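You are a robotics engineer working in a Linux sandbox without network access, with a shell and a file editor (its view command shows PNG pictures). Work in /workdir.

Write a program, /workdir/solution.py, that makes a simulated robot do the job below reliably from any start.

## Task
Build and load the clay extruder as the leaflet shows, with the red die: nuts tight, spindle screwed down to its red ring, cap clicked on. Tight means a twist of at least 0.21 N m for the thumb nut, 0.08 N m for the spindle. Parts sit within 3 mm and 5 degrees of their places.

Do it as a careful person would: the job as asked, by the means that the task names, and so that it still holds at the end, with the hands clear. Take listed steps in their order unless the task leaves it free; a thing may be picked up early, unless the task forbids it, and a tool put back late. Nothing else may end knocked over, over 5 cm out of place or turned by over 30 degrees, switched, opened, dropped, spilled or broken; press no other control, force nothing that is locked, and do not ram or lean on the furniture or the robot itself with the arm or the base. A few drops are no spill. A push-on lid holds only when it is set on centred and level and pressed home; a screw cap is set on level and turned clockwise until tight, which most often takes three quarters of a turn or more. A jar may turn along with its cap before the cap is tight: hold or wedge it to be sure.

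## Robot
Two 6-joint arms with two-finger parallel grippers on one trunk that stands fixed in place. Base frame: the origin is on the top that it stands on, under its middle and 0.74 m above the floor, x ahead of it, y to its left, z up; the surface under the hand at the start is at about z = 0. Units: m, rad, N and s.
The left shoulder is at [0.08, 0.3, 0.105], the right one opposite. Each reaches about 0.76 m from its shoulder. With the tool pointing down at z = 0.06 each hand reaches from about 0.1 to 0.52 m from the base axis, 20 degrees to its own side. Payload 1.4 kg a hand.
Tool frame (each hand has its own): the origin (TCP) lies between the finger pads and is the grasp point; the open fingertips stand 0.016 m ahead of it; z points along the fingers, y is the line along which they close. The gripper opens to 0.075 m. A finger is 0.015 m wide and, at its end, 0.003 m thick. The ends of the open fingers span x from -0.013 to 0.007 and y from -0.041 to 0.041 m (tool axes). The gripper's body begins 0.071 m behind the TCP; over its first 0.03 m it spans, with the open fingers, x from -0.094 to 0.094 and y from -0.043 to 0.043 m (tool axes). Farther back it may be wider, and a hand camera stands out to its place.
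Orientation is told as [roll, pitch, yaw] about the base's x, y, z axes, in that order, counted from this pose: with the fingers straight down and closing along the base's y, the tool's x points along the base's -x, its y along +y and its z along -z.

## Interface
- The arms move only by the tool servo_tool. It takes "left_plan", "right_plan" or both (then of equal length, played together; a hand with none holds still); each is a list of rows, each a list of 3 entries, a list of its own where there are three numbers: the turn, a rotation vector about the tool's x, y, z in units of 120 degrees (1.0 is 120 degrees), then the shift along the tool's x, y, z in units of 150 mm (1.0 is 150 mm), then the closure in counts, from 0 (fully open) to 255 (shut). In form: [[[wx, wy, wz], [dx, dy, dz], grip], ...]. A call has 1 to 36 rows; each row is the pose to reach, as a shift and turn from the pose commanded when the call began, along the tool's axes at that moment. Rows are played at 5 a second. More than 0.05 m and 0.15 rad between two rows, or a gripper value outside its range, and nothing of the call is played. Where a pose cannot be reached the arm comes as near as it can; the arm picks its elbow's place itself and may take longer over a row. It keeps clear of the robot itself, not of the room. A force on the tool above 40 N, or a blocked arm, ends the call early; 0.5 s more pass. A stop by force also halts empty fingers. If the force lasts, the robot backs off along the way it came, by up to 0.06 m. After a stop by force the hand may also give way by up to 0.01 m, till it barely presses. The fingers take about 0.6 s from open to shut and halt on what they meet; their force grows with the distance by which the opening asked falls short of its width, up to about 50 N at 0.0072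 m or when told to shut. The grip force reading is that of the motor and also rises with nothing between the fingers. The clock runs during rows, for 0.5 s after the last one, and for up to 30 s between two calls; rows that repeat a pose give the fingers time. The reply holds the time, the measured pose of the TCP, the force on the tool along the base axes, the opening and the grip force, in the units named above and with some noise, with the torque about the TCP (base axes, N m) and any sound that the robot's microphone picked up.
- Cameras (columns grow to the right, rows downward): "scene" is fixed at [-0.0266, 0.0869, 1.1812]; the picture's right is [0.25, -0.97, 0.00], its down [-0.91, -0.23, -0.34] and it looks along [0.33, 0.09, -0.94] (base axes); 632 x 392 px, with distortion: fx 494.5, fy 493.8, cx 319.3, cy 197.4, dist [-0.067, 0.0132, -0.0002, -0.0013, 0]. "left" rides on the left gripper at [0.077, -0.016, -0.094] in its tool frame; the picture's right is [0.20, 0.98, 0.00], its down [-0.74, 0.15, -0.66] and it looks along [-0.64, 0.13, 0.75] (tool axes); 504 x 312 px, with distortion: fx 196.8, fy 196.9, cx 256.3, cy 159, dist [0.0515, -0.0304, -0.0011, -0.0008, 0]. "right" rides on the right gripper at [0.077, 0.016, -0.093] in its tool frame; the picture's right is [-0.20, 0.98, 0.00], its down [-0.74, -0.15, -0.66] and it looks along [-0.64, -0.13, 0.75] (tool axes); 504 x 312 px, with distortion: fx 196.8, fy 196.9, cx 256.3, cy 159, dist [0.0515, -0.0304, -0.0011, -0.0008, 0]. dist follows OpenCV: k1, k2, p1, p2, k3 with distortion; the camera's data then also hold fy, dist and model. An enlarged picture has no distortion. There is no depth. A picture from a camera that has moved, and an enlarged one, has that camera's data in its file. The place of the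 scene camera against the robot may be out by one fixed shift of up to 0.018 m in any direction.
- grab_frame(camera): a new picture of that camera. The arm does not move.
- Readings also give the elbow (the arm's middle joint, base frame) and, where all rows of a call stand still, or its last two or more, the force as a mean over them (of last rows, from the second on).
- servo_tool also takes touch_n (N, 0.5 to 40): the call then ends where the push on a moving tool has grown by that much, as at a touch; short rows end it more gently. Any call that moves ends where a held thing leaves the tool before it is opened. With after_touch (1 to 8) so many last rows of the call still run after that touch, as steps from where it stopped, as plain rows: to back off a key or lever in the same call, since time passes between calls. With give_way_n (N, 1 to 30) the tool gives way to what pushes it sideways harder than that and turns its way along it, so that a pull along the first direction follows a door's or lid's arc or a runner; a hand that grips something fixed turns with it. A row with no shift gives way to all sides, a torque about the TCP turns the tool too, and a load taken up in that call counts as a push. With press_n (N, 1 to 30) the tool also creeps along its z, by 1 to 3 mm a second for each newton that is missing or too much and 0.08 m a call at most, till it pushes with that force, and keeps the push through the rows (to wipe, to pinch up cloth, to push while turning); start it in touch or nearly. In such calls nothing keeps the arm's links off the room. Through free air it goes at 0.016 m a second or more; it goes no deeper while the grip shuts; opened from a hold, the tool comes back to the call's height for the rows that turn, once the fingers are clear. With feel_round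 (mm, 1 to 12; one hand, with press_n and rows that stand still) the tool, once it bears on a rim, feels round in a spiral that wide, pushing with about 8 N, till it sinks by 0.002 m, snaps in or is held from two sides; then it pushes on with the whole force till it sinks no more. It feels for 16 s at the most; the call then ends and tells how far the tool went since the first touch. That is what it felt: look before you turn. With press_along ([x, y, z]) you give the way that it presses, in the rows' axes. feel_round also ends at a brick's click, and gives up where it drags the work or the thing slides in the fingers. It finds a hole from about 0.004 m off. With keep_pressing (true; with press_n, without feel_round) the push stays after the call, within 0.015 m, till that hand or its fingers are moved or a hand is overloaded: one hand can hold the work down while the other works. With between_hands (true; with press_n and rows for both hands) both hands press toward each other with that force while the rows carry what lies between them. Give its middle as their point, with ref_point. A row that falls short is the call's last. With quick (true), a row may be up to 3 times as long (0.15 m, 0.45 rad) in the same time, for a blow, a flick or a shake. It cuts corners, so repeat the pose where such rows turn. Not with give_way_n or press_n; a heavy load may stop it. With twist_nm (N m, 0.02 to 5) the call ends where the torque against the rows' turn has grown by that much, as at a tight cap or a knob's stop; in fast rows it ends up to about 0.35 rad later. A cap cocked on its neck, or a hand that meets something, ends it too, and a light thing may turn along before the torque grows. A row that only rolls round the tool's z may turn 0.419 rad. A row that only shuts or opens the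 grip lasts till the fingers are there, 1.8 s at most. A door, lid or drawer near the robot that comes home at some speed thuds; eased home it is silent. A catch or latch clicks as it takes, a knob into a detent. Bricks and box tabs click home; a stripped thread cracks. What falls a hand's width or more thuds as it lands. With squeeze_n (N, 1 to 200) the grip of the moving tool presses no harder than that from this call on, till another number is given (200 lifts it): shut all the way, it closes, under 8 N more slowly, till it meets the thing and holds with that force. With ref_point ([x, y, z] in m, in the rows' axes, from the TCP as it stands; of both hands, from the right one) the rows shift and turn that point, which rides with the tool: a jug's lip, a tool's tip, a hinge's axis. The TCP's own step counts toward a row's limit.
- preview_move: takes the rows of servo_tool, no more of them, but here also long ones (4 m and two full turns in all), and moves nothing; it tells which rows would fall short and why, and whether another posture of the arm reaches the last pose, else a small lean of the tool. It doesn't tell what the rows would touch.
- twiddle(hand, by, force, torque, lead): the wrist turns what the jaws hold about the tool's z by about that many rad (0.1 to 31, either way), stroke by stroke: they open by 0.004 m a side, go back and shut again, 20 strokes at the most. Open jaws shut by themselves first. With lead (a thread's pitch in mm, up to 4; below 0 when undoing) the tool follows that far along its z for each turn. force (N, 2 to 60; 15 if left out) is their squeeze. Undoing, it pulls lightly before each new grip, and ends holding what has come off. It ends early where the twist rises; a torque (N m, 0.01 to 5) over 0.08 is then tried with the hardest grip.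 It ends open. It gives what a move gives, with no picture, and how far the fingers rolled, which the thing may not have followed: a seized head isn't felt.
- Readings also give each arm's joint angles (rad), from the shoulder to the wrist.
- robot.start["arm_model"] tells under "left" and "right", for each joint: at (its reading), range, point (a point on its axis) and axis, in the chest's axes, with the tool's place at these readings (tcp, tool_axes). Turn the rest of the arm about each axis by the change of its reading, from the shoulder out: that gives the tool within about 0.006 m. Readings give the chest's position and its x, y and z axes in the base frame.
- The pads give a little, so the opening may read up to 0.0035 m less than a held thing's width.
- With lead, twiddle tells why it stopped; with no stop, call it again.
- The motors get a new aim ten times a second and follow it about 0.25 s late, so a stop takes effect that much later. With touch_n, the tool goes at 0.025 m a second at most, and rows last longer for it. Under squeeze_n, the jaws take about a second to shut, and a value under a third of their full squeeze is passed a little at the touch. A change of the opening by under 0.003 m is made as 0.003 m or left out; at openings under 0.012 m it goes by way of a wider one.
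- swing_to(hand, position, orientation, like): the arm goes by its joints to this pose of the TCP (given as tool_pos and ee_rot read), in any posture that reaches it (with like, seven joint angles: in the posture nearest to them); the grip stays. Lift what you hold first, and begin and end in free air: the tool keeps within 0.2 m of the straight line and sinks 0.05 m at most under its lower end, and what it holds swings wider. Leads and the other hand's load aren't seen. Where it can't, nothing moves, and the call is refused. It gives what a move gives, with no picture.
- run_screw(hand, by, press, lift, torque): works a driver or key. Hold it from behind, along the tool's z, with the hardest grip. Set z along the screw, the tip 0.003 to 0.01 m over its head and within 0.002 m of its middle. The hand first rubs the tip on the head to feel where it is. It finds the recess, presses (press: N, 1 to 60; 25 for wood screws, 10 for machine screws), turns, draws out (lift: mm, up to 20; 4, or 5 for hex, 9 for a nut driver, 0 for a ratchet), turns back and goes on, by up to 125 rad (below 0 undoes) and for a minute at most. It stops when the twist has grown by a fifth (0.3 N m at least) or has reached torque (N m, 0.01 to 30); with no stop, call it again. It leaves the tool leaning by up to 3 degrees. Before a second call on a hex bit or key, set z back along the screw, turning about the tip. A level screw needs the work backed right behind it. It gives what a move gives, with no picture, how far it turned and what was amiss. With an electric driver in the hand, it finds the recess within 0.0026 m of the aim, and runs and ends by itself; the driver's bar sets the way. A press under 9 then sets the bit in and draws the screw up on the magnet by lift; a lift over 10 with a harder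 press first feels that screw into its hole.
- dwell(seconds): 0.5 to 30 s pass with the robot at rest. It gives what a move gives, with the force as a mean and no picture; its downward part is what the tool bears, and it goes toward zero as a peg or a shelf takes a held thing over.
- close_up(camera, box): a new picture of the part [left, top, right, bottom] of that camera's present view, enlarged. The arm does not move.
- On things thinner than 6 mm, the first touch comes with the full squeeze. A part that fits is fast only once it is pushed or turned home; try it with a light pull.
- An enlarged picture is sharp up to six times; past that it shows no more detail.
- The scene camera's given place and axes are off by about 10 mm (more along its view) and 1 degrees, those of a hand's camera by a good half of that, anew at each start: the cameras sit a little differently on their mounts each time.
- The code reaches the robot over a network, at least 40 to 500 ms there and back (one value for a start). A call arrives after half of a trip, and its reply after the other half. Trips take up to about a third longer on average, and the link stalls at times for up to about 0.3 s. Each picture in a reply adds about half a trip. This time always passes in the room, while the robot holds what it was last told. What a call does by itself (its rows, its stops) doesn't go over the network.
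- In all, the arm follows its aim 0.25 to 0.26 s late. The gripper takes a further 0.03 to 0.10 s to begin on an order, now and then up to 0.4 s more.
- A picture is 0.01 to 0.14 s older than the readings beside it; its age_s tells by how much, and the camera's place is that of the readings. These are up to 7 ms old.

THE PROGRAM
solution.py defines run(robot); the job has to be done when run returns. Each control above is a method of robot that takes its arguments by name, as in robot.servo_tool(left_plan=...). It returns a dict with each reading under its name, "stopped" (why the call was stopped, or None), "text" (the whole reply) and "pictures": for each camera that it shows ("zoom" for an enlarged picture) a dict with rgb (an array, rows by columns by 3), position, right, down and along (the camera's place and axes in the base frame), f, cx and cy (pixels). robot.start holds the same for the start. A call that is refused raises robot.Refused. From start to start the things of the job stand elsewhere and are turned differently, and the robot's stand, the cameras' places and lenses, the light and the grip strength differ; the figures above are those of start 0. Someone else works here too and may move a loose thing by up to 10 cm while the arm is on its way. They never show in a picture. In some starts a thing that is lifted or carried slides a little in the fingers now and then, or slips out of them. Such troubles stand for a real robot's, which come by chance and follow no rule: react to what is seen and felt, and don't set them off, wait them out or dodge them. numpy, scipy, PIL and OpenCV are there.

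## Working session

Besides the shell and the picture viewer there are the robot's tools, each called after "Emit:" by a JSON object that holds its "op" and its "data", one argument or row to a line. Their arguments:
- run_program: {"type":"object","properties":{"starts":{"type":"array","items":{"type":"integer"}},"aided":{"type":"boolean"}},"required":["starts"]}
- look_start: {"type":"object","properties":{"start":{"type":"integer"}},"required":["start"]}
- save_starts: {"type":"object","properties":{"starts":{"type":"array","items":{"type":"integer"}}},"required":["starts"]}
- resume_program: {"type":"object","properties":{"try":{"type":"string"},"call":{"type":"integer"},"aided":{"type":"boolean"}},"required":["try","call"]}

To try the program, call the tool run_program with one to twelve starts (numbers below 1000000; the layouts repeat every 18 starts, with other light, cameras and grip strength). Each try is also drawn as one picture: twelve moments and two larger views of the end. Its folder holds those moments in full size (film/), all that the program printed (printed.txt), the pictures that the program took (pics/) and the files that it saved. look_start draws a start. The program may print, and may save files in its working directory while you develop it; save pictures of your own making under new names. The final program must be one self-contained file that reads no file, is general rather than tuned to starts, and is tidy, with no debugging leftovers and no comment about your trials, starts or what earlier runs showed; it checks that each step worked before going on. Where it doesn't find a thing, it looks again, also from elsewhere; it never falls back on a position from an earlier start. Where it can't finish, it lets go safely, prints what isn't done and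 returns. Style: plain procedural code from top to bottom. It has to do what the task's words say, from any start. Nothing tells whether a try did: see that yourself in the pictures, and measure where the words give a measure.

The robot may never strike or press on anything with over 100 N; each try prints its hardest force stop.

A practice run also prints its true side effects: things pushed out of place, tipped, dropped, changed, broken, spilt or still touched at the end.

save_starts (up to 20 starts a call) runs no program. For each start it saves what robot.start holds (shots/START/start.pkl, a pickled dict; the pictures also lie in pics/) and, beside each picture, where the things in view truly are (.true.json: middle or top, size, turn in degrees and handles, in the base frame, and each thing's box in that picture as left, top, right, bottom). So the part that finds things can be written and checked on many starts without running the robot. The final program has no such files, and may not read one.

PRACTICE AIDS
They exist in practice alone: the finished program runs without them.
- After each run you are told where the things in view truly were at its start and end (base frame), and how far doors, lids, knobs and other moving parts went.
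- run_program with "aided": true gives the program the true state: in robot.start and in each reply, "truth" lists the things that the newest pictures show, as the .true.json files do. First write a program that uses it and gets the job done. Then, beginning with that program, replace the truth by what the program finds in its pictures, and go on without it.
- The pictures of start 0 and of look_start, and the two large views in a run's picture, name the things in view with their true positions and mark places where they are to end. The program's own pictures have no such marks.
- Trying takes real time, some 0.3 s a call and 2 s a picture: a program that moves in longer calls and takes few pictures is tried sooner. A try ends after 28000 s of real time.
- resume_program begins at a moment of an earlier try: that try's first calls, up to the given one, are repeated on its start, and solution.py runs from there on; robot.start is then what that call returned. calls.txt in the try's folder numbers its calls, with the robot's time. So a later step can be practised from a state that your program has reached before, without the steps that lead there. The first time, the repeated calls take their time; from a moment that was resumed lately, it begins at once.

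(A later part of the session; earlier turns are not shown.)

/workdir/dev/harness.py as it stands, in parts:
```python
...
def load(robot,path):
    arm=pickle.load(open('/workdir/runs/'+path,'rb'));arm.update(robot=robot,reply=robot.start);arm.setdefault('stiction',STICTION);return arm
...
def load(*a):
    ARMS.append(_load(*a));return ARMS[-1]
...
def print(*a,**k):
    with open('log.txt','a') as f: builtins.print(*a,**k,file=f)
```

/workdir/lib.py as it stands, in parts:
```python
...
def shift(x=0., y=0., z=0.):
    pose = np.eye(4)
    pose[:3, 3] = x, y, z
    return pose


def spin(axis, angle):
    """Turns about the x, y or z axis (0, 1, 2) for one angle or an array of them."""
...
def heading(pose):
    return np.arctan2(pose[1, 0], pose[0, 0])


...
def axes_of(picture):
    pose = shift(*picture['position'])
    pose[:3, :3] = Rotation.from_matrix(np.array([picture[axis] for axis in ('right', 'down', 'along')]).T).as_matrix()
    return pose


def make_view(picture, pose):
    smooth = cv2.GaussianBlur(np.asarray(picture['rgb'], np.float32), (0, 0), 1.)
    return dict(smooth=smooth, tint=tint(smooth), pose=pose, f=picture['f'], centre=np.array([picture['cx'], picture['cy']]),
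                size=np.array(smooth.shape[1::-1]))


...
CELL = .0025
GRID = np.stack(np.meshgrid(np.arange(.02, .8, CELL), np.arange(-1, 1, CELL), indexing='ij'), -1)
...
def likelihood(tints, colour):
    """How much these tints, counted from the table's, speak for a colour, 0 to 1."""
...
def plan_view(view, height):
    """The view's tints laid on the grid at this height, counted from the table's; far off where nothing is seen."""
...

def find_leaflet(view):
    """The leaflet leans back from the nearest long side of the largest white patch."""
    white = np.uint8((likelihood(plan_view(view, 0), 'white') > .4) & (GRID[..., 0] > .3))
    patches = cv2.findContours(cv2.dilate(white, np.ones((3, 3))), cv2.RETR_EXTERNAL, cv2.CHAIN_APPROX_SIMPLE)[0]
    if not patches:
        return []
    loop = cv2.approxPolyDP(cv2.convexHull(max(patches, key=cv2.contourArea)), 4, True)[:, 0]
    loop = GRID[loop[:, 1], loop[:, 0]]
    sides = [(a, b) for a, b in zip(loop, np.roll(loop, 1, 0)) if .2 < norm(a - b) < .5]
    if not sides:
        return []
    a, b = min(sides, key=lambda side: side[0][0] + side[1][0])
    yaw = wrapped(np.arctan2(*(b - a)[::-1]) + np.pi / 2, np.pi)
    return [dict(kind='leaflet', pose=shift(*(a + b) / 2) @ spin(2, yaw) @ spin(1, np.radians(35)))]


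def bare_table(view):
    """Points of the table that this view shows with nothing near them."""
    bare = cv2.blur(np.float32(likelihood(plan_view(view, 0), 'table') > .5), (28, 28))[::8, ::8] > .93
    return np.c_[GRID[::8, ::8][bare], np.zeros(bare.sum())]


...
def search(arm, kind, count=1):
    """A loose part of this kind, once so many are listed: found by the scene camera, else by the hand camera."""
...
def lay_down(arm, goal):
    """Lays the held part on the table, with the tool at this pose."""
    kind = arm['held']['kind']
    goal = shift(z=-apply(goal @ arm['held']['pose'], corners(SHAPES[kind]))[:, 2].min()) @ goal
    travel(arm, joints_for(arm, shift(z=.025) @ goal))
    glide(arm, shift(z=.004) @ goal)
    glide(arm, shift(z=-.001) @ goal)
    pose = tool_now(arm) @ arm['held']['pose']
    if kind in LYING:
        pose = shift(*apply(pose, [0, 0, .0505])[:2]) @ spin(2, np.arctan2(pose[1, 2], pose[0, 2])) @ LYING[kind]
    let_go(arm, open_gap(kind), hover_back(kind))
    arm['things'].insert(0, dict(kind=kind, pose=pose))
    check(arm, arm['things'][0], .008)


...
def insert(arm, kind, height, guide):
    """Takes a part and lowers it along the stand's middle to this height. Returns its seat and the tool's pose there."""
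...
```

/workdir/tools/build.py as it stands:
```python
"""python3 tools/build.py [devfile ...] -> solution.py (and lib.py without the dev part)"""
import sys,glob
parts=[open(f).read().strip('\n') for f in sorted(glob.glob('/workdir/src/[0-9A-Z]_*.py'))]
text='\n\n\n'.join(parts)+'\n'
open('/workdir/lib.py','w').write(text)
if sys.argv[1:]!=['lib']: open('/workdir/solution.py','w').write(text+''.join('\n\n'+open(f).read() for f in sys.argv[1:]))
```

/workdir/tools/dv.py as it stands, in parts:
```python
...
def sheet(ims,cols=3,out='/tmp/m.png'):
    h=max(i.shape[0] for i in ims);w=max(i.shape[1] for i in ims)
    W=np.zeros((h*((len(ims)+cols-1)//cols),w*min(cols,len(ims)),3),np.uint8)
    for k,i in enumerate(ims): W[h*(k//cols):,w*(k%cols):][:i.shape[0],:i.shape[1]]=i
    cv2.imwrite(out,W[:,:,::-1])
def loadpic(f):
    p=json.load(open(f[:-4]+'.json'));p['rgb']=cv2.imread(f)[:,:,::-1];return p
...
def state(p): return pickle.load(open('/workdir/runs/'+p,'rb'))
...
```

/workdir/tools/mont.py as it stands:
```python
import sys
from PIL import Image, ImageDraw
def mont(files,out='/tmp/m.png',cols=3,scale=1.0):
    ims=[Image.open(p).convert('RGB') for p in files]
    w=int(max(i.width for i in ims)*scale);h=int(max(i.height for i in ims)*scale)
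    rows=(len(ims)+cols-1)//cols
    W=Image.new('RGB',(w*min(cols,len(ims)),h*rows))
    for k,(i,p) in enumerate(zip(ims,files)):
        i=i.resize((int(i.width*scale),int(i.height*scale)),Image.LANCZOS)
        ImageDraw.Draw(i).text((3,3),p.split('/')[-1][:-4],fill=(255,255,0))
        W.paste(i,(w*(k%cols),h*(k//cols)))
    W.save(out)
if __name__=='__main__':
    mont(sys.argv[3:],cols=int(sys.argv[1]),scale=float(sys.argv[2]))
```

```bash
cd /workdir && grep -v "^  held\|^  guide\|^  lower\|^  inspect" runs/050_start35/log.txt | cut -c1-220 | head -90; cat tools/show.sh
```

```text
# calibrate 53.9
# take_stock 161.0
  not seen crosshead kept
  not seen nut kept
  not seen nut kept
  not seen piston kept
  not seen barrel kept
  not seen nut kept
  at search < take_stock t 323.9
Setback: the spindle is not to be found.
  not seen slug kept
  not seen crosshead kept
  not seen nut kept
  not seen nut kept
  not seen barrel kept
  not seen nut kept
  at search < take_stock t 484.0
Setback: the spindle is not to be found.
  not seen slug kept
  not seen crosshead kept
  not seen crosshead kept
  not seen nut kept
  not seen nut kept
  not seen piston kept
  not seen barrel kept
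  not seen nut kept
  at search < take_stock t 658.7
Setback: the spindle is not to be found.
  not seen crosshead kept
  not seen crosshead kept
  not seen nut kept
  not seen nut kept
  not seen piston kept
  not seen barrel kept
  not seen nut kept
  at search < take_stock t 824.8
Setback: the spindle is not to be found.
  not seen crosshead kept
  not seen crosshead kept
  not seen nut kept
  not seen nut kept
  not seen piston kept
  not seen barrel kept
  not seen nut kept
  at search < take_stock t 985.8
Setback: the spindle is not to be found.
  not seen slug kept
  not seen crosshead kept
  not seen nut kept
  not seen nut kept
  not seen piston kept
  not seen barrel kept
  not seen nut kept
  at search < take_stock t 1152.6
Setback: the spindle is not to be found.
# seat_die 1152.6
  not seen die FORGOTTEN
  grasp 1166 die False lean 12 [135.1 421.2   0. ] at 1 yaw -0  gap 52.0
  not seen nut kept
  grasp 1186 die True lean 14 [162.3 371.9   0.4] at 1 yaw -0  gap 44.0
# seat_barrel 1256.9
  grasp 1263 barrel True lean 28 [505.2 222.6  -3. ] at -1 yaw -0  gap 56.2
# load_slug 1300.1
  grasp 1306 slug True lean 12 [435.3 480.2  -3. ] at -0 yaw 30  gap 41.4
  bore 0.33
# load_slug 1355.0
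  not seen yellow die kept
  grasp 1360 slug True lean 12 [361.8 465.6  -2.3] at -0 yaw 30  gap 41.3
  bore 0.44
# seat_piston 1403.1
  grasp 1409 piston True lean 12 [446.  550.4  -2.9] at -0 yaw 30  gap 21.0
  bore 1.10
# seat_crosshead 1457.9
  grasp 1464 crosshead True lean 0 [250.2  38.8  -1.8] at 0 yaw 180  gap 31.8
# fasten_nut 1512.8
  grasp 1513 nut True lean 12 [153.2 228.1  -0.7] at -0 yaw -0  gap 27.2
  laid [318.3 145.8  20.9]
  not seen handle kept
  grasp 1548 nut True lean 30 [317.6 145.2  -0.7] at -0 yaw -0  gap 27.2
116 116 116 115 116 116 116 116 116 115 116 116 116 116 115 115 116 116 116 118~ 71~ [True 0.79 0]   inspect nut [ 1.3 -0.4 -0.8 -0.7  0.4 -0. ] 0.95/105 []
# fasten_nut 1930.8
  grasp 1938 nut True lean 30 [441.  14.  -3.] at -0 yaw -45  gap 29.0
116 115 115 116 115 115 115 115 115 115 115 115 115 115 115 115 115 115 115 40! 10! 68~ 112 [True 0.97 15]   inspect nut [ 1.5  0.5 -1.7  0.3  0.7  0. ] 0.98/108 []
# fasten_spindle 2357.2
  at search < take < start_thread < screw_in < fasten_spindle t 2514.5
Setback: the spindle is not to be found.
  at search < take < start_thread < screw_in < fasten_spindle t 2680.3
Setback: the spindle is not to be found.
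  at search < take < start_thread < screw_in < fasten_spindle t 2837.5
Setback: the spindle is not to be found.
#!/bin/bash
# usage: show.sh N  -> condensed logs of the last batch
cd /workdir; n=$(ls -d runs/* | tail -1 | cut -c6-8)
for d in runs/${1:-$n}_*; do echo "=== $d $(tail -1 $d/calls.txt)"; grep -v "^  held\|^  guide\|^  lower\|kept$\|^  bore\|~~~\|^  inspect.* 0\.[789]./\|^  inspect.* 1\.00/\|grasp.*True" $d/log.txt | sed -E 's/(([0-9]+) )(\2 ){3,}/\2.. /g' | cut -c1-${2:-200} | awk '/^#/{printf "%s ",$0;n=1;next}{if(n)print "";n=0;print}'; done
```

```bash
cd /workdir && cat tools/fake.py tools/pt.py; python3 tools/build.py lib; python3 - <<'E'
import pickle,numpy as np
for r in ('050_start29','050_start35'):
  for s in ('01','02'):
    a=pickle.load(open(f'runs/{r}/state_{s}.pkl','rb'))
    print(r,s,[(t['kind'],(t['pose'][:2,3]*1e3).round().astype(int).tolist()) for t in a['things']],[(t['kind'],(t['pose'][:2,3]*1e3).round().astype(int).tolist()) for t in a['doubted']])
E
ls runs/050_start29/pics | head -30; ls runs/050_start29/pics | wc -l
```

```text
from dv import *
class Fake:
    def __init__(s,n):
        s.start=pickle.load(open(f'/workdir/shots/{n}/start.pkl','rb'))
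    def swing_to(s,**k): return s.start
def fake(n):
    T=truth(n);arm=new_arm(Fake(n),'left' if T[0][1][1,3]>0 else 'right')
    arm['things']=[dict(kind=k,pose=p if k!='leaflet' else p@spin(2,np.pi/2)@shift(-.092)@spin(1,np.radians(35))) for k,p in T if k in SHAPES];arm['stand']=arm['things'][0]
    return arm
# pics of a run between two times: pt.py RUN t0 t1 [cols scale]
import sys,glob,re,subprocess
run,t0,t1=sys.argv[1],float(sys.argv[2]),float(sys.argv[3])
C=[l.split() for l in open(f'runs/{run}/calls.txt')]
P=sorted(glob.glob(f'runs/{run}/pics/*_zoom.png'),key=lambda f:int(re.search(r'/(\d+)_',f.split('pics')[1])[1]))
Z=[c for c in C if c[3]=='close_up']
print(len(P),len(Z))
F=[p for p,c in zip(P,Z) if t0<=float(c[1])<=t1];print([(c[0],c[1],p.split('/')[-1][:-9]) for p,c in zip(P,Z) if t0<=float(c[1])<=t1])
subprocess.run(['python3','tools/mont.py',*(sys.argv[4:6] or ['4','.8']),*F])
050_start29 01 [('leaflet', [404, 577]), ('stand', [363, 303]), ('green die', [264, 623]), ('yellow die', [254, 437]), ('cap', [419, 169]), ('nut', [340, 123]), ('nut', [239, 125]), ('crosshead', [533, 216]), ('handle', [268, 265]), ('bag', [458, 867]), ('piston', [452, 348]), ('slug', [362, 188]), ('slug', [140, 455]), ('block', [430, 98]), ('spindle', [97, 122])] []
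050_start29 02 [('leaflet', [404, 577]), ('stand', [363, 303]), ('green die', [268, 612]), ('yellow die', [259, 433]), ('cap', [418, 172]), ('nut', [342, 128]), ('nut', [245, 127]), ('crosshead', [528, 219]), ('handle', [271, 264]), ('bag', [451, 856]), ('piston', [449, 348]), ('slug', [362, 191]), ('slug', [147, 449]), ('block', [429, 104]), ('spindle', [105, 125])] []
050_start35 01 [('leaflet', [557, 549]), ('stand', [362, 303]), ('die', [132, 420]), ('green die', [265, 618]), ('yellow die', [255, 434]), ('cap', [382, -3]), ('nut', [149, 224]), ('nut', [441, 7]), ('crosshead', [248, 34]), ('handle', [257, 211]), ('block', [428, 98]), ('barrel', [507, 220]), ('piston', [448, 556]), ('slug', [437, 481]), ('slug', [360, 467])] []
050_start35 02 [('leaflet', [557, 549]), ('stand', [362, 303]), ('die', [136, 421]), ('green die', [267, 612]), ('yellow die', [257, 434]), ('cap', [383, 7]), ('nut', [149, 224]), ('nut', [441, 17]), ('crosshead', [251, 42]), ('handle', [259, 216]), ('block', [427, 105]), ('barrel', [504, 226]), ('piston', [445, 549]), ('slug', [435, 477]), ('slug', [360, 464])] []
000_left.json
000_left.png
000_right.json
000_right.png
000_scene.json
000_scene.png
009_zoom.json
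009_zoom.png
010_zoom.json
010_zoom.png
012_zoom.json
012_zoom.png
013_zoom.json
013_zoom.png
014_zoom.json
014_zoom.png
015_zoom.json
015_zoom.png
016_zoom.json
016_zoom.png
017_zoom.json
017_zoom.png
018_zoom.json
018_zoom.png
019_zoom.json
019_zoom.png
020_zoom.json
020_zoom.png
022_zoom.json
022_zoom.png
2224
```

View /workdir/runs/050_start29/pics/009_zoom.png

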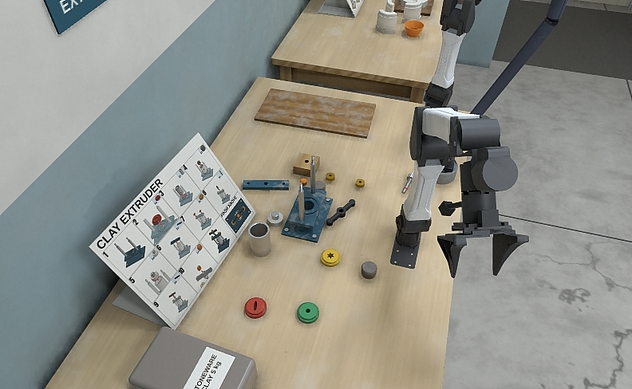

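```bash
cd /workdir && cat tools/dv.py src/3_fit.py; cat runs/050_start29/pics/009_zoom.json
```

```text
import sys,json,glob,pickle,time;sys.path.insert(0,'/workdir')
from lib import *
np.set_printoptions(precision=2,suppress=True,linewidth=190)
def draw(view,fits,scale=2,text=''):
    im=cv2.resize(view['smooth'].astype(np.uint8),None,fx=scale,fy=scale,interpolation=cv2.INTER_CUBIC)
    for f in fits:
        if 'points' not in f: continue
        for p,g in zip(pixels(view,apply(f['pose'],f['points'])),f['good']):
            cv2.circle(im,tuple(int(round((x+.5)*scale-.5)) for x in p),1,(0,255,0) if g else (255,0,255),-1)
    cv2.putText(im,text+' '+' '.join('%.2f/%d'%(f['score'],f['count']) for f in fits),(4,16),cv2.FONT_HERSHEY_SIMPLEX,.5,(255,255,0),1)
    return im
def sheet(ims,cols=3,out='/tmp/m.png'):
    h=max(i.shape[0] for i in ims);w=max(i.shape[1] for i in ims)
    W=np.zeros((h*((len(ims)+cols-1)//cols),w*min(cols,len(ims)),3),np.uint8)
    for k,i in enumerate(ims): W[h*(k//cols):,w*(k%cols):][:i.shape[0],:i.shape[1]]=i
    cv2.imwrite(out,W[:,:,::-1])
def loadpic(f):
    p=json.load(open(f[:-4]+'.json'));p['rgb']=cv2.imread(f)[:,:,::-1];return p
NAME={'strap die':'die','extruder barrel':'barrel','clay slug':'slug','piston':'piston','crosshead':'crosshead','wing handle':'handle','thumb nut':'nut','spindle':'spindle','lock cap':'cap','coil die':'green die','star die':'yellow die','spindle block':'block','bagged clay':'bag'}
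def truth(s):
    T={}
    for f in glob.glob(f'/workdir/shots/{s%18}/pics/*.true.json'):
        for t in json.load(open(f))['things']: T[(t['name'],tuple(t['centre']))]=t
    T=list(T.values());y=[t for t in T if t['name']=='spindle block'][0]['centre'][1]+.2
    out=[('stand',shift(.36,y))]
    for t in T:
        k=NAME.get(t['name'],t['name']);a=np.radians(t['yaw'])+(np.pi/2 if k in('spindle','die') else 0)
        out.append((k,shift(*t['centre'][:2])@spin(2,a)@LYING.get(k,np.eye(4))))
    return out
def state(p): return pickle.load(open('/workdir/runs/'+p,'rb'))
def off(T,G): return np.r_[(T-G)[:3,3]*1e3,np.degrees(rotvec(T@inverse(G)))].round(1)
# ---------------------------------------------------------------- fitting outlines to pictures

def tint(rgb):
    """Two chroma channels and a weak lightness channel; their differences do not depend on the light."""
    return np.log(np.asarray(rgb, np.float32) + 10) @ np.array([[1, 0, .1], [-1, -1, .1], [0, 1, .1]], np.float32)


TINTS = {name: tint(rgb) for name, rgb in COLOURS.items()}


def axes_of(picture):
    pose = shift(*picture['position'])
    pose[:3, :3] = Rotation.from_matrix(np.array([picture[axis] for axis in ('right', 'down', 'along')]).T).as_matrix()
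    return pose


def make_view(picture, pose):
    smooth = cv2.GaussianBlur(np.asarray(picture['rgb'], np.float32), (0, 0), 1.)
    return dict(smooth=smooth, tint=tint(smooth), pose=pose, f=picture['f'], centre=np.array([picture['cx'], picture['cy']]),
                size=np.array(smooth.shape[1::-1]))


def pixels(view, points):
    local = apply(inverse(view['pose']), points)
    return view['centre'] + view['f'] * local[..., :2] / np.maximum(local[..., 2:], 1e-3)


def rays(view, pixel):
    flat = (np.asarray(pixel, float) - view['centre']) / view['f']
    return np.concatenate([flat, np.ones_like(flat[..., :1])], -1) @ view['pose'][:3, :3].T


def first_hit(view, pixel, bodies):
    """Depth and colour name of what the bodies (solids, pose) show at these pixels."""
    depth = np.full(len(pixel), np.inf)
    colour = np.full(len(pixel), 'table', dtype=object)
    way = rays(view, pixel)
    for solids, pose in bodies:
        eye, local = apply(inverse(pose), view['pose'][:3, 3]), way @ pose[:3, :3]
        for part in solids:
            slope = local @ part['planes'][:, :3].T
            reach = -(part['planes'] @ np.append(eye, 1)) / np.where(slope == 0, 1e-12, slope)
            enter = np.where(slope < 0, reach, 0).max(1)
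            hit = (enter < np.where(slope >= 0, reach, np.inf).min(1)) & (enter < depth)
            depth[hit], colour[hit] = enter[hit], part['colour']
    return depth, colour


def outline(view, solids, pose, others, spacing=4):
    """Visible outline points of a body, their normals in the picture and the step of tint across them."""
    points, normals, own = [], [], []
    for part in solids:
        if apply(inverse(view['pose']) @ pose, part['points'])[:, 2].min() < .01:
            continue
        flat = pixels(view, apply(pose, part['points']))
        loop = cv2.convexHull(flat.astype(np.float32), returnPoints=False)[:, 0]
        sides = flat[np.roll(loop, -1)] - flat[loop]
        ends = np.cumsum(norm(sides, axis=1))
        at = np.arange(spacing / 2, ends[-1], spacing)
        i = np.searchsorted(ends, at)
        length = norm(sides[i], axis=1)
        share = ((ends[i] - at) / length)[:, None]
        points.append(share * part['points'][loop[i]] + (1 - share) * part['points'][np.roll(loop, -1)[i]])
        normals.append(sides[i][:, ::-1] * [1, -1] / length[:, None])
        own += [part['colour']] * len(i)
    if not own:
        return np.zeros((0, 3)), np.zeros((0, 2)), np.zeros((0, 3))
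    points, normals, own = np.vstack(points), np.vstack(normals), np.array(own, dtype=object)
    flat = pixels(view, apply(pose, points))
    keep = ((flat > 6) & (flat < view['size'] - 7)).all(1)
    points, normals, own, flat = points[keep], normals[keep], own[keep], flat[keep]
    bodies = [(solids, pose)] + list(others)
    depth, inner = first_hit(view, flat - .3 * normals, bodies)
    _, outer = first_hit(view, flat + .3 * normals, bodies)
    _, deeper = first_hit(view, flat - 3 * normals, bodies)
    _, farther = first_hit(view, flat + 3 * normals, bodies)
    step = np.array([TINTS[a] - TINTS[b] for a, b in zip(inner, outer)]).reshape(-1, 3)
    keep = (inner == own) & (inner == deeper) & (outer == farther) & (norm(step, axis=1) > .13)
    keep &= depth > apply(inverse(view['pose']) @ pose, points)[:, 2] - .006
    return points[keep], normals[keep], step[keep]


def sample(image, pixel):
    pixel = pixel.astype(np.float32)
    return cv2.remap(image, pixel[..., 0], pixel[..., 1], cv2.INTER_LINEAR, borderMode=cv2.BORDER_REPLICATE)


def likeness(view, seen, step):
    """How well the seen steps of tint match the expected ones, 0 to 1. A lenient view gives some credit to any edge."""
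    size = norm(step, axis=-1)
    along = (seen * step).sum(-1) / size
    across = np.sqrt(np.maximum((seen ** 2).sum(-1) - along ** 2, 0))
    return np.clip((along - .6 * across) / (.6 * size), view.get('lenient', 0) * np.minimum(norm(seen, axis=-1) / .15, 1), 1)


def best_shift(view, flat, normals, step, reach):
    """The shift in the picture that lays an outline best on the edges there."""
    pick = slice(None, None, max(1, len(flat) // 120))
    flat, normals, step = flat[pick], normals[pick], step[pick]
    axis = np.linspace(-reach, reach, 2 * int(min(reach / 2, 25)) + 1)
    shifts = np.stack(np.meshgrid(axis, axis), -1).reshape(-1, 1, 2)
    gap = max(3, 1.2 * (axis[1] - axis[0]))
    seen = sample(view['tint'], flat - gap * normals + shifts) - sample(view['tint'], flat + gap * normals + shifts)
    score = likeness(view, seen, step).mean(1) - .03 * (shifts[:, 0] ** 2).sum(1) / reach ** 2
    return shifts[score.argmax(), 0], score.max()


def edges_near(view, flat, normals, step, reach):
    """Offsets along the normals to the edges within reach, and their likeness to the expected edge."""
    offsets = np.arange(-reach - 4, reach + 5)
    line = flat[:, None] + offsets[:, None] * normals[:, None]
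    colours, tints = sample(view['smooth'], line), sample(view['tint'], line)
    slope = norm(colours[:, 2:] - colours[:, :-2], axis=-1)
    before, here, after = slope[:, 2:-4], slope[:, 3:-3], slope[:, 4:-2]
    peak = (here > before) & (here >= after) & (here > 3)
    fine = .5 * (before - after) / np.minimum(before - 2 * here + after, -1e-6)
    seen = (tints[:, :-8] + tints[:, 2:-6] - tints[:, 6:-2] - tints[:, 8:]) / 2
    return offsets[4:-4] + np.clip(fine, -.5, .5), likeness(view, seen, step[:, None]) * peak


def fit(view, solids, guess, spread, others=(), search=0., pivot=None):
    """Pose of a body from its outline. spread: prior errors (3 shifts, 3 turns) or their covariance."""
    pivot = apply(guess, corners(solids).mean(0)) if pivot is None else pivot
    prior = inverse(np.diag(np.square(spread)) if np.ndim(spread) == 1 else spread)
    change, found = np.zeros(6), dict(pose=guess, score=0., count=0, weight=prior)
    distance = apply(inverse(view['pose']), pivot)[2]
    stages = [(14, (8, 6, 4, 3)), (6, (3, 2, 1.5)), (4, (1.5, 1.2, 1.2))]
    for stage, (reach, widths) in enumerate(stages):
        pose = nudged(guess, change, pivot)
        points, normals, step = outline(view, solids, pose, others)
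        if len(points) < 12:
            return found
        flat = pixels(view, apply(pose, points))
        if stage == 0 and search:
            flat = flat + best_shift(view, flat, normals, step, max(6, search * view['f'] / abs(distance)))[0]
        offsets, match = edges_near(view, flat, normals, step, reach)
        rows = np.arange(len(points))
        now = np.zeros(len(points))
        for width in widths:
            vote = match * np.exp(-.5 * ((offsets - now[:, None]) / width) ** 2)
            best = vote.argmax(1)
            weight = vote[rows, best] * (match[rows, best] > .15) / (2.5 * width ** 2)
            for _ in range(2):
                moved = [pixels(view, apply(nudged(guess, change + d, pivot), points)) for d in np.eye(7, 6, -1) * 1e-5]
                along = ((np.array(moved) - flat) * normals).sum(-1)
                slope = (along[1:] - along[0]).T / 1e-5
                total = slope.T @ (weight[:, None] * slope) + prior
                update = np.linalg.solve(total, slope.T @ (weight * (offsets[rows, best] - along[0])) - prior @ change)
                change = change + update
                now = along[0] + slope @ update
    miss = offsets[rows, best] - now
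    good = (match[rows, best] > .25) & (abs(miss) < 1.5)
    return dict(pose=nudged(guess, change, pivot), score=good.mean(), count=good.sum(), weight=total, change=change,
                points=points, normals=normals, good=good, seen=flat + offsets[rows, best][:, None] * normals, miss=miss)
{"position": [0.0669, 1.205, 1.0979], "right": [-0.9573, -0.289, 0.0], "down": [-0.2091, 0.6927, -0.6903], "along": [0.1995, -0.6608, -0.7235], "f": 472.2, "cx": 318.3, "cy": 196.0, "age_s": 0.096}
```

```bash
cd /workdir && cat > /tmp/a.py <<'E'
import sys;sys.path.insert(0,'/workdir/tools')
from dv import *
ims=[]
for r in ('050_start29','050_start35','050_start25','050_start20'):
    f=sorted(glob.glob(f'runs/{r}/pics/*zoom.png'))[0]
    p=loadpic(f);view=make_view(p,axes_of(p))
    white = np.uint8((likelihood(plan_view(view, 0), 'white') > .4) & (GRID[..., 0] > .3))
    L=find_leaflet(view);print(r,[(l['pose'][:2,3],np.degrees(heading(l['pose']))) for l in L])
    im=np.dstack([white*255]*3)
    patches = cv2.findContours(cv2.dilate(white, np.ones((3, 3))), cv2.RETR_EXTERNAL, cv2.CHAIN_APPROX_SIMPLE)[0]
    loop = cv2.approxPolyDP(cv2.convexHull(max(patches, key=cv2.contourArea)), 4, True)
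    cv2.polylines(im,[loop],True,(255,0,0),1)
    ims.append(im)
sheet(ims,2)
E
python3 /tmp/a.py; python3 - <<'E'
import pickle,glob,numpy as np
for f in sorted(glob.glob('/workdir/runs/0[45][0678]_*/state_01.pkl')):
    a=pickle.load(open(f,'rb'));s=a['stand']['pose']
    print(f.split('/')[-2],a['scene'][:3,3].round(2),[((t['pose'][:2,3]-s[:2,3]).round(2).tolist(),round(np.degrees(np.arctan2(t['pose'][1,0],t['pose'][0,0])))) for t in a['things'] if t['kind']=='leaflet'])
E
```

```text
050_start29 [(array([0.41, 0.57]), np.float64(16.084575658373613))]
050_start35 [(array([0.59, 0.56]), np.float64(0.0))]
050_start25 [(array([0.53, 0.93]), np.float64(86.035345277144))]
050_start20 [(array([0.59, 0.46]), np.float64(-10.00797980144155))]
046_start0 [-0.05  0.07  1.18] [([0.16, 0.31], -13)]
046_start1 [-0.08 -0.4   1.43] [([0.18, 0.2], 6)]
046_start2 [-0.15  0.43  1.53] [([0.2, 0.21], -1)]
046_start3 [ 0.06 -0.42  1.13] [([0.17, 0.23], 3)]
046_start4 [ 0.06 -0.25  1.19] [([0.21, 0.24], 0)]
046_start6 [0.02 0.14 1.23] [([0.2, 0.19], 3)]
046_start7 [0.05 1.03 0.77] [([0.18, 0.22], 2)]
046_start8 [-0.02  0.1   1.18] [([0.17, 0.2], 8)]
047_start10 [-0.14 -0.4   1.41] [([0.2, 0.23], -1)]
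047_start11 [0.01 0.21 1.18] [([0.19, 0.72], -89)]
047_start12 [0.12 0.03 1.1 ] [([0.17, 0.78], -3)]
047_start13 [0.05 0.   1.2 ] [([0.2, 0.21], 1)]
047_start14 [0.   0.06 1.24] [([0.21, 0.24], 1)]
047_start15 [-0.04  0.04  1.05] [([0.2, 0.23], -3)]
047_start16 [0.06 0.04 1.1 ] [([0.18, 0.22], 1)]
047_start17 [-0.03 -0.11  1.19] [([0.19, 0.24], 2)]
047_start2 [-0.15  0.44  1.53] [([0.2, 0.21], -1)]
047_start3 [ 0.06 -0.42  1.13] [([0.17, 0.23], 3)]
047_start5 [-0.02 -0.21  1.12] [([0.21, 0.24], 2)]
047_start9 [0.03 0.15 1.08] [([0.19, 0.2], 1)]
048_start12 [0.12 0.03 1.1 ] [([0.17, 0.78], -3)]
048_start13 [0.05 0.   1.2 ] [([0.2, 0.21], 1)]
048_start15 [-0.04  0.04  1.05] [([0.2, 0.23], -3)]
048_start16 [0.06 0.04 1.1 ] [([0.18, 0.22], 1)]
048_start17 [-0.03 -0.11  1.19] [([0.2, 0.24], 2)]
048_start3 [ 0.06 -0.42  1.13] [([0.17, 0.23], 3)]
048_start5 [-0.02 -0.21  1.12] [([0.21, 0.24], 2)]
050_start18 [0.02 0.21 1.2 ] [([0.19, 0.24], 0)]
050_start19 [-0.09 -0.43  1.42] [([0.18, 0.2], 5)]
050_start20 [-0.61  1.13  1.56] [([0.18, 0.22], -10)]
050_start22 [ 0.06 -0.21  1.19] [([0.21, 0.23], 1)]
050_start24 [-0.16 -0.05  1.52] [([0.16, 0.23], -8)]
050_start25 [-0.22  1.21  0.91] [([0.15, 0.58], 86)]
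050_start26 [-0.04 -0.03  1.16] [([0.17, 0.21], 7)]
050_start27 [0.07 0.13 1.1 ] [([0.2, 0.21], 1)]
050_start28 [-0.07 -0.31  1.44] [([0.19, 0.23], -1)]
050_start29 [0.06 1.21 1.1 ] [([0.04, 0.27], 16)]
050_start32 [-0.19 -0.05  1.53] [([0.21, 0.24], 1)]
050_start35 [-0.11 -0.37  1.05] [([0.19, 0.25], 1)]
```

View /tmp/m.png

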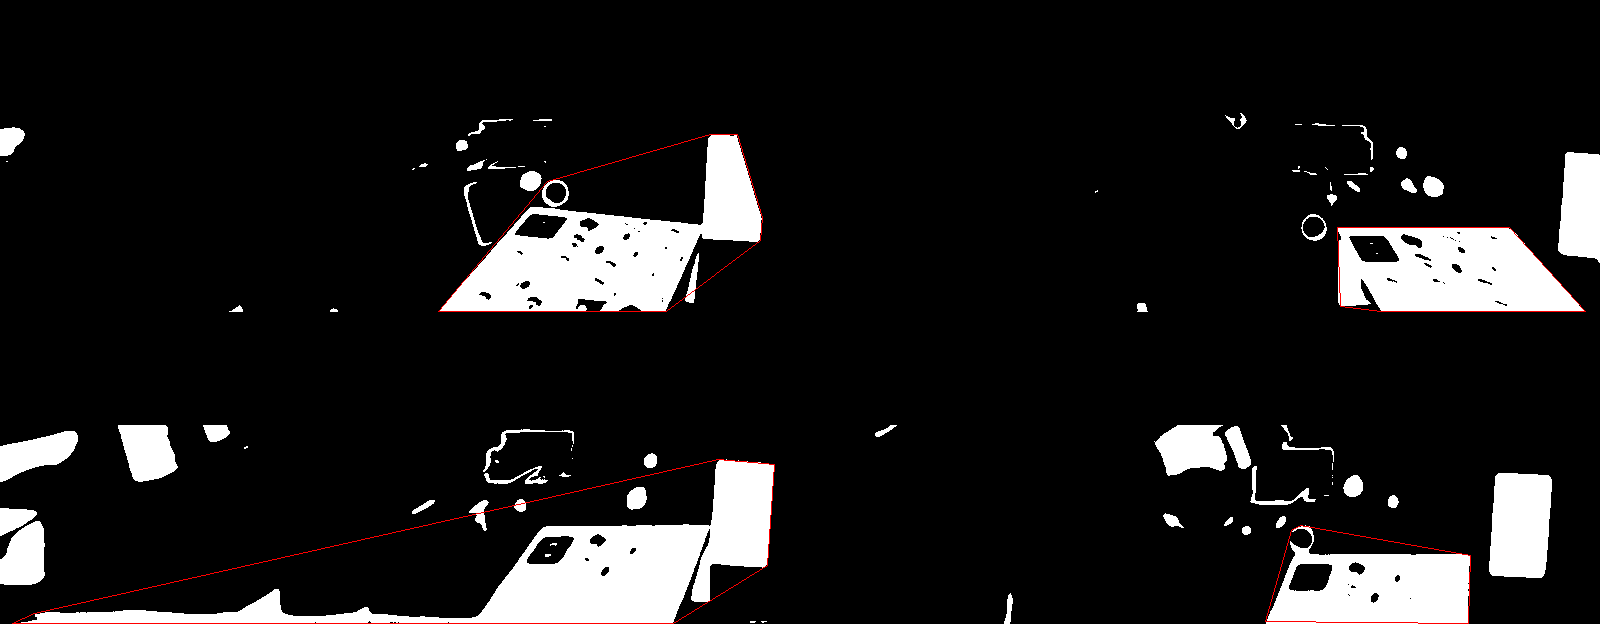

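```bash
cd /workdir && python3 - <<'E'
import sys;sys.path.insert(0,'tools');from sub import sub
s=open('src/6_find.py').read()
i,j=s.index('def find_leaflet'),s.index('def bare_table')
s=s[:i]+'''def find_leaflet(view):
    """The leaflet leans back from its foot: a straight edge as long as its width, with white behind it and none before."""
    white = np.float32(likelihood(plan_view(view, 0), 'white') > .4)
    cells, yaws, scores = np.mgrid[-120:121, -120:121] * CELL, np.radians(np.arange(-30, 31, 2)), []
    for yaw in yaws:
        behind, along = np.tensordot(spin(2, -yaw)[:2, :2], cells, 1)
        edge = np.sign(behind) * (abs(behind) < .02) * np.where(abs(along) < .212, 1, -(abs(along) < .29).astype(int))
        scores.append(cv2.filter2D(white, -1, np.float32(edge)) * CELL ** 2 / (.02 * .424))
    turn, *cell = np.unravel_index(np.argmax(scores), np.shape(scores))
    pose = shift(*GRID[tuple(cell)]) @ spin(2, yaws[turn]) @ spin(1, np.radians(35))
    return [dict(kind='leaflet', pose=pose)] if np.max(scores) > .4 else []


'''+s[j:]
open('src/6_find.py','w').write(s)
E
python3 tools/build.py lib; cat > /tmp/a.py <<'E'
import sys;sys.path.insert(0,'/workdir/tools')
from dv import *
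import lib,inspect as I
src=I.getsource(lib.find_leaflet).replace("pose=pose)","pose=pose,s=np.max(scores))");exec(src,lib.__dict__)
for d in sorted(glob.glob('runs/0[45][067]_*')):
    f=sorted(glob.glob(f'{d}/pics/*zoom.png'))[0]
    try: a=state(d[5:]+'/state_01.pkl')
    except: continue
    p=loadpic(f);view=make_view(p,a['scene']);t=time.time()
    L=lib.find_leaflet(view);print(d,[((l['pose']-a['stand']['pose'])[:2,3],round(np.degrees(heading(l['pose']))),round(l['s'],2)) for l in L],round(time.time()-t,1))
E
python3 /tmp/a.py
```

```text
runs/046_start0 [(array([0.19, 0.26]), -2, np.float32(0.78))] 0.4
runs/046_start1 [(array([0.18, 0.21]), 6, np.float32(0.87))] 0.4
runs/046_start2 [(array([0.2 , 0.21]), -2, np.float32(0.91))] 0.4
runs/046_start3 [(array([0.17, 0.24]), 2, np.float32(0.88))] 0.4
runs/046_start4 [(array([0.21, 0.24]), 0, np.float32(0.81))] 0.4
runs/046_start6 [(array([0.2, 0.2]), 2, np.float32(0.84))] 0.4
runs/046_start7 [(array([0.18, 0.22]), 2, np.float32(0.89))] 0.4
runs/046_start8 [(array([0.18, 0.24]), 0, np.float32(0.73))] 0.4
runs/047_start10 [(array([0.2 , 0.24]), -2, np.float32(0.92))] 0.4
runs/047_start11 [(array([0.18, 0.25]), -6, np.float32(0.82))] 0.4
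runs/047_start12 [(array([0.2 , 0.18]), -2, np.float32(0.92))] 0.5
runs/047_start13 [(array([0.2 , 0.21]), 2, np.float32(0.82))] 0.4
runs/047_start14 [(array([0.21, 0.24]), 0, np.float32(0.82))] 0.4
runs/047_start15 [(array([0.2 , 0.23]), -4, np.float32(0.91))] 0.4
runs/047_start16 [(array([0.18, 0.22]), 0, np.float32(0.8))] 0.4
runs/047_start17 [(array([0.19, 0.25]), 2, np.float32(0.9))] 0.4
runs/047_start2 [(array([0.2 , 0.21]), -2, np.float32(0.92))] 0.4
runs/047_start3 [(array([0.17, 0.24]), 2, np.float32(0.87))] 0.4
runs/047_start5 [(array([0.21, 0.24]), 2, np.float32(0.93))] 0.4
runs/047_start9 [(array([0.19, 0.19]), 2, np.float32(0.82))] 0.4
runs/050_start18 [(array([0.19, 0.25]), -2, np.float32(0.79))] 0.4
runs/050_start19 [(array([0.18, 0.21]), 4, np.float32(0.91))] 0.4
runs/050_start20 [(array([0.21, 0.22]), -2, np.float32(0.83))] 0.4
runs/050_start22 [(array([0.21, 0.23]), 0, np.float32(0.8))] 0.4
runs/050_start24 [(array([0.2, 0.2]), 2, np.float32(0.86))] 0.4
runs/050_start25 [(array([0.18, 0.21]), 2, np.float32(0.87))] 0.4
runs/050_start26 [(array([0.19, 0.25]), -2, np.float32(0.74))] 0.4
runs/050_start27 [(array([0.2, 0.2]), 2, np.float32(0.88))] 0.4
runs/050_start28 [(array([0.19, 0.23]), -2, np.float32(0.92))] 0.4
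runs/050_start29 [(array([0.18, 0.24]), -8, np.float32(0.78))] 0.4
runs/050_start32 [(array([0.21, 0.24]), 2, np.float32(0.83))] 0.4
runs/050_start35 [(array([0.2 , 0.25]), 2, np.float32(0.85))] 0.4
```

```bash
cd /workdir && python3 - <<'E'
import glob,json,re,subprocess,numpy as np
run='050_start35'
C=[l.split() for l in open(f'runs/{run}/calls.txt')]
P=sorted(glob.glob(f'runs/{run}/pics/*_zoom.png'),key=lambda f:int(re.search(r'/(\d+)_',f.split('pics')[1])[1]))
Z=[c for c in C if c[3]=='close_up']
F=[]
for p,c in zip(P,Z):
    if 161<=float(c[1])<=324:
        j=json.load(open(p[:-4]+'.json'))
        if j['f']<230 or (j['position'][2]>.8 and j['f']<600): F.append(p)
print(len(F),[f[-13:-9] for f in F])
subprocess.run(['python3','tools/mont.py','4','.8',*F[:20]])
E
```

```text
18 ['/137', '/139', '/140', '/142', '/149', '/160', '/173', '/189', '/204', '/217', '/230', '/240', '/254', '/268', '/280', '/283', '/288', '/296']
```

View /tmp/m.png

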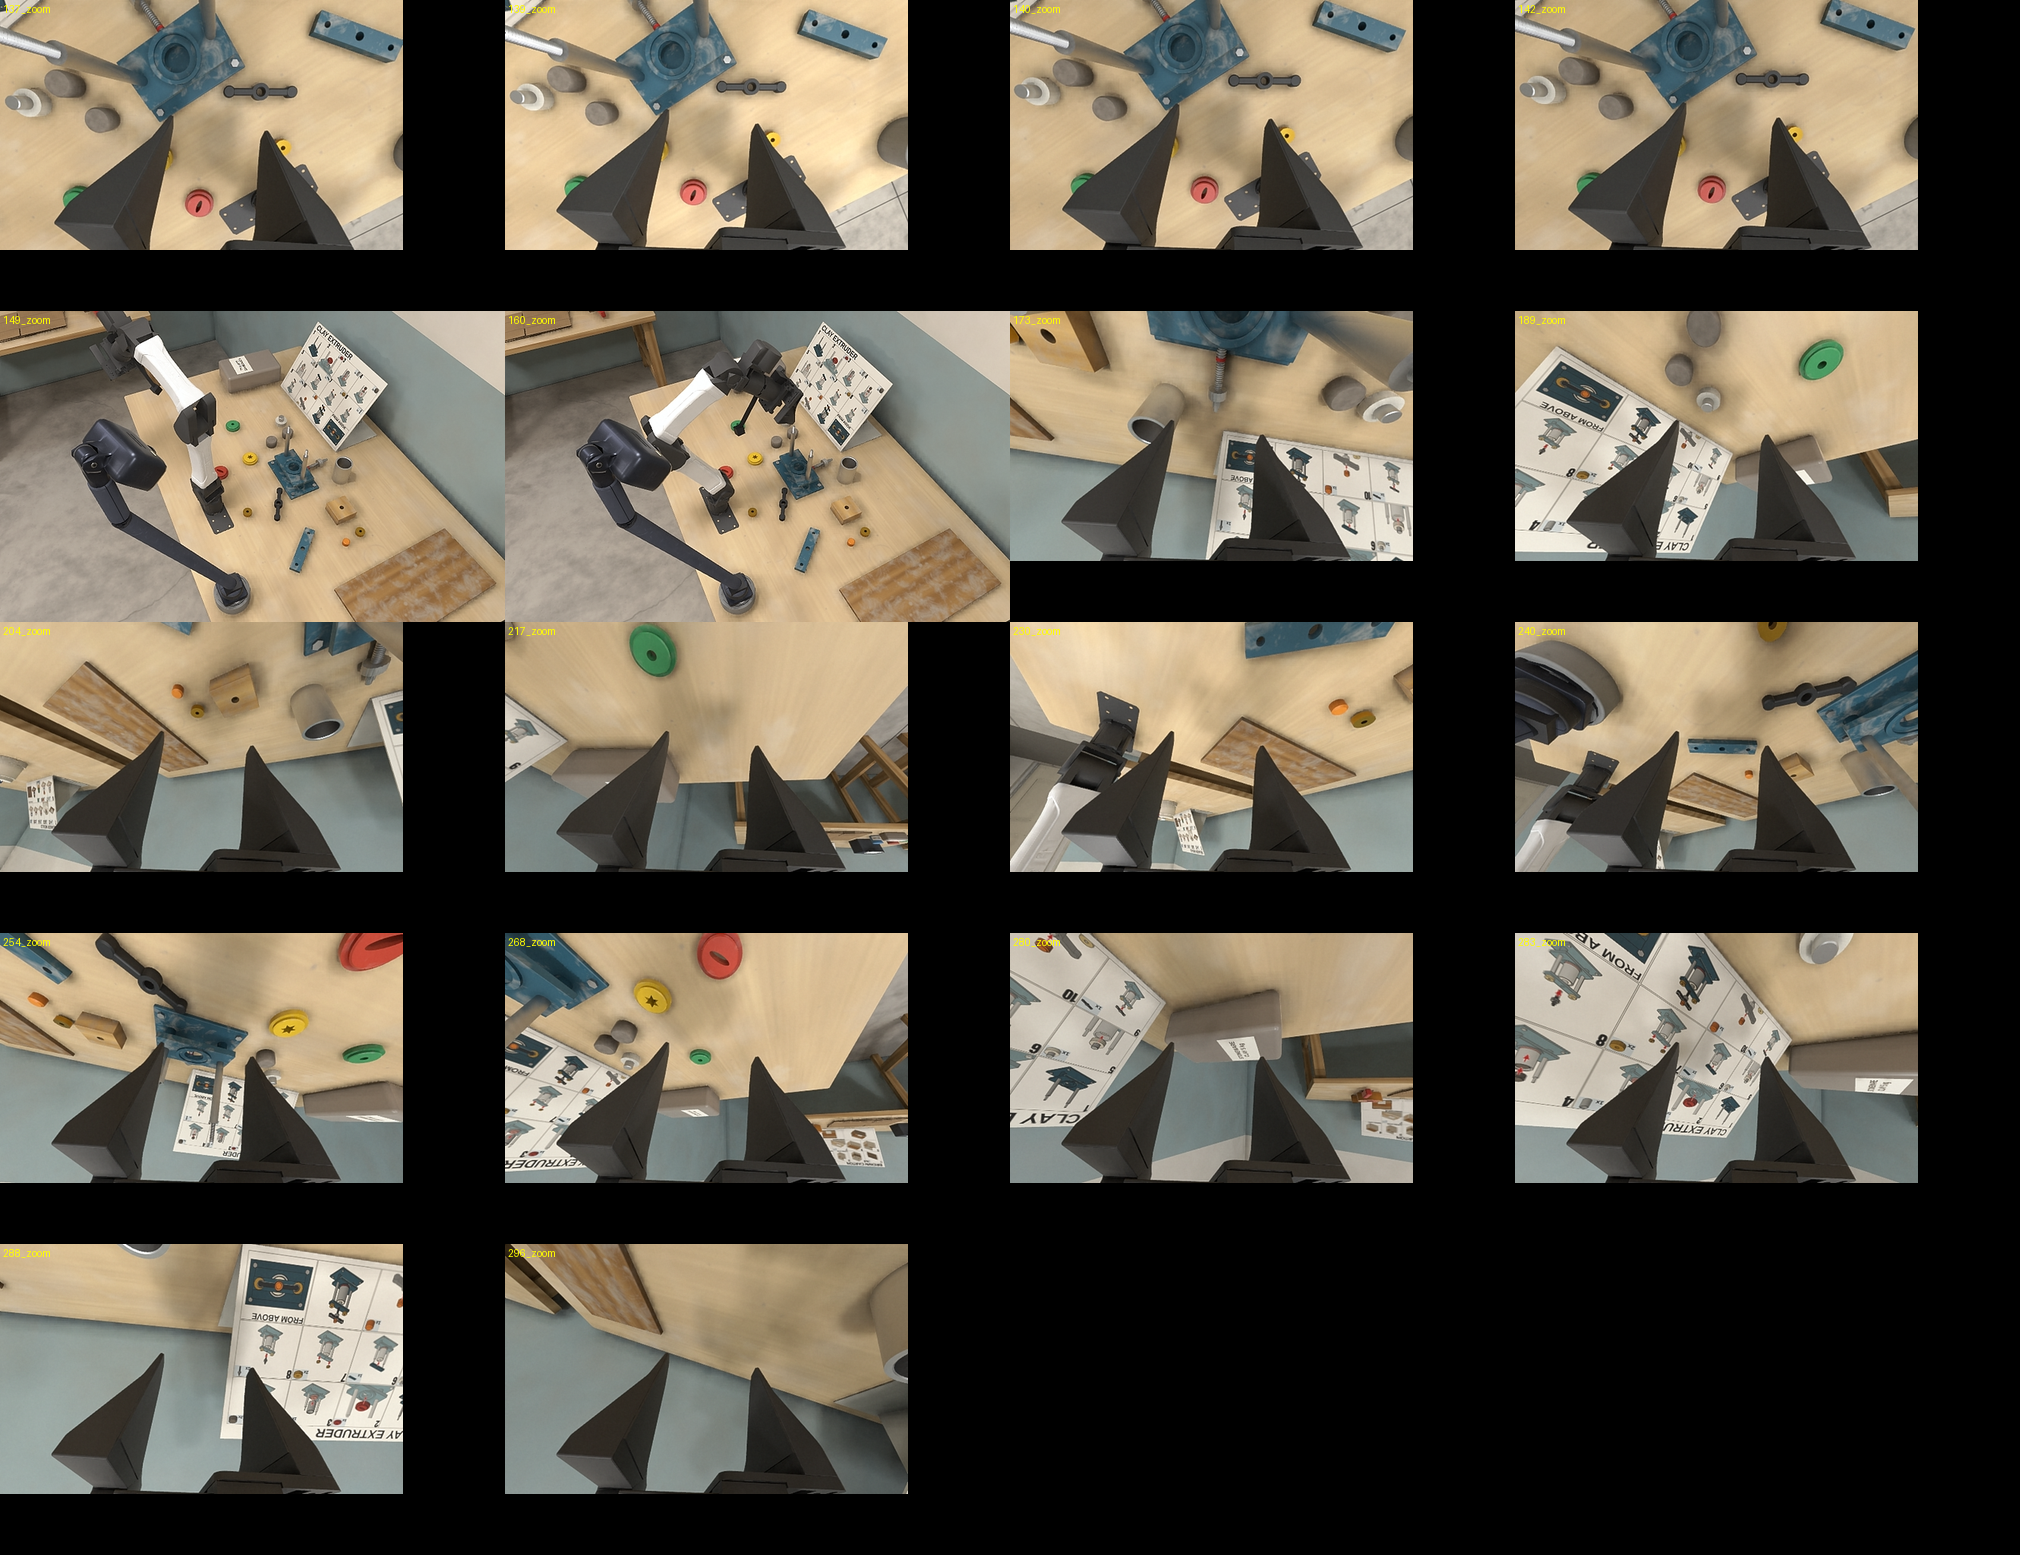

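```bash
cd /workdir && python3 tools/mont.py 4 1.0 runs/050_start35/pics/17[3-9]_zoom.png runs/050_start35/pics/18[0-1]_zoom.png runs/050_start35/pics/15[0-9]_zoom.png 2>&1 | tail -1
```

```text
(no output)
```

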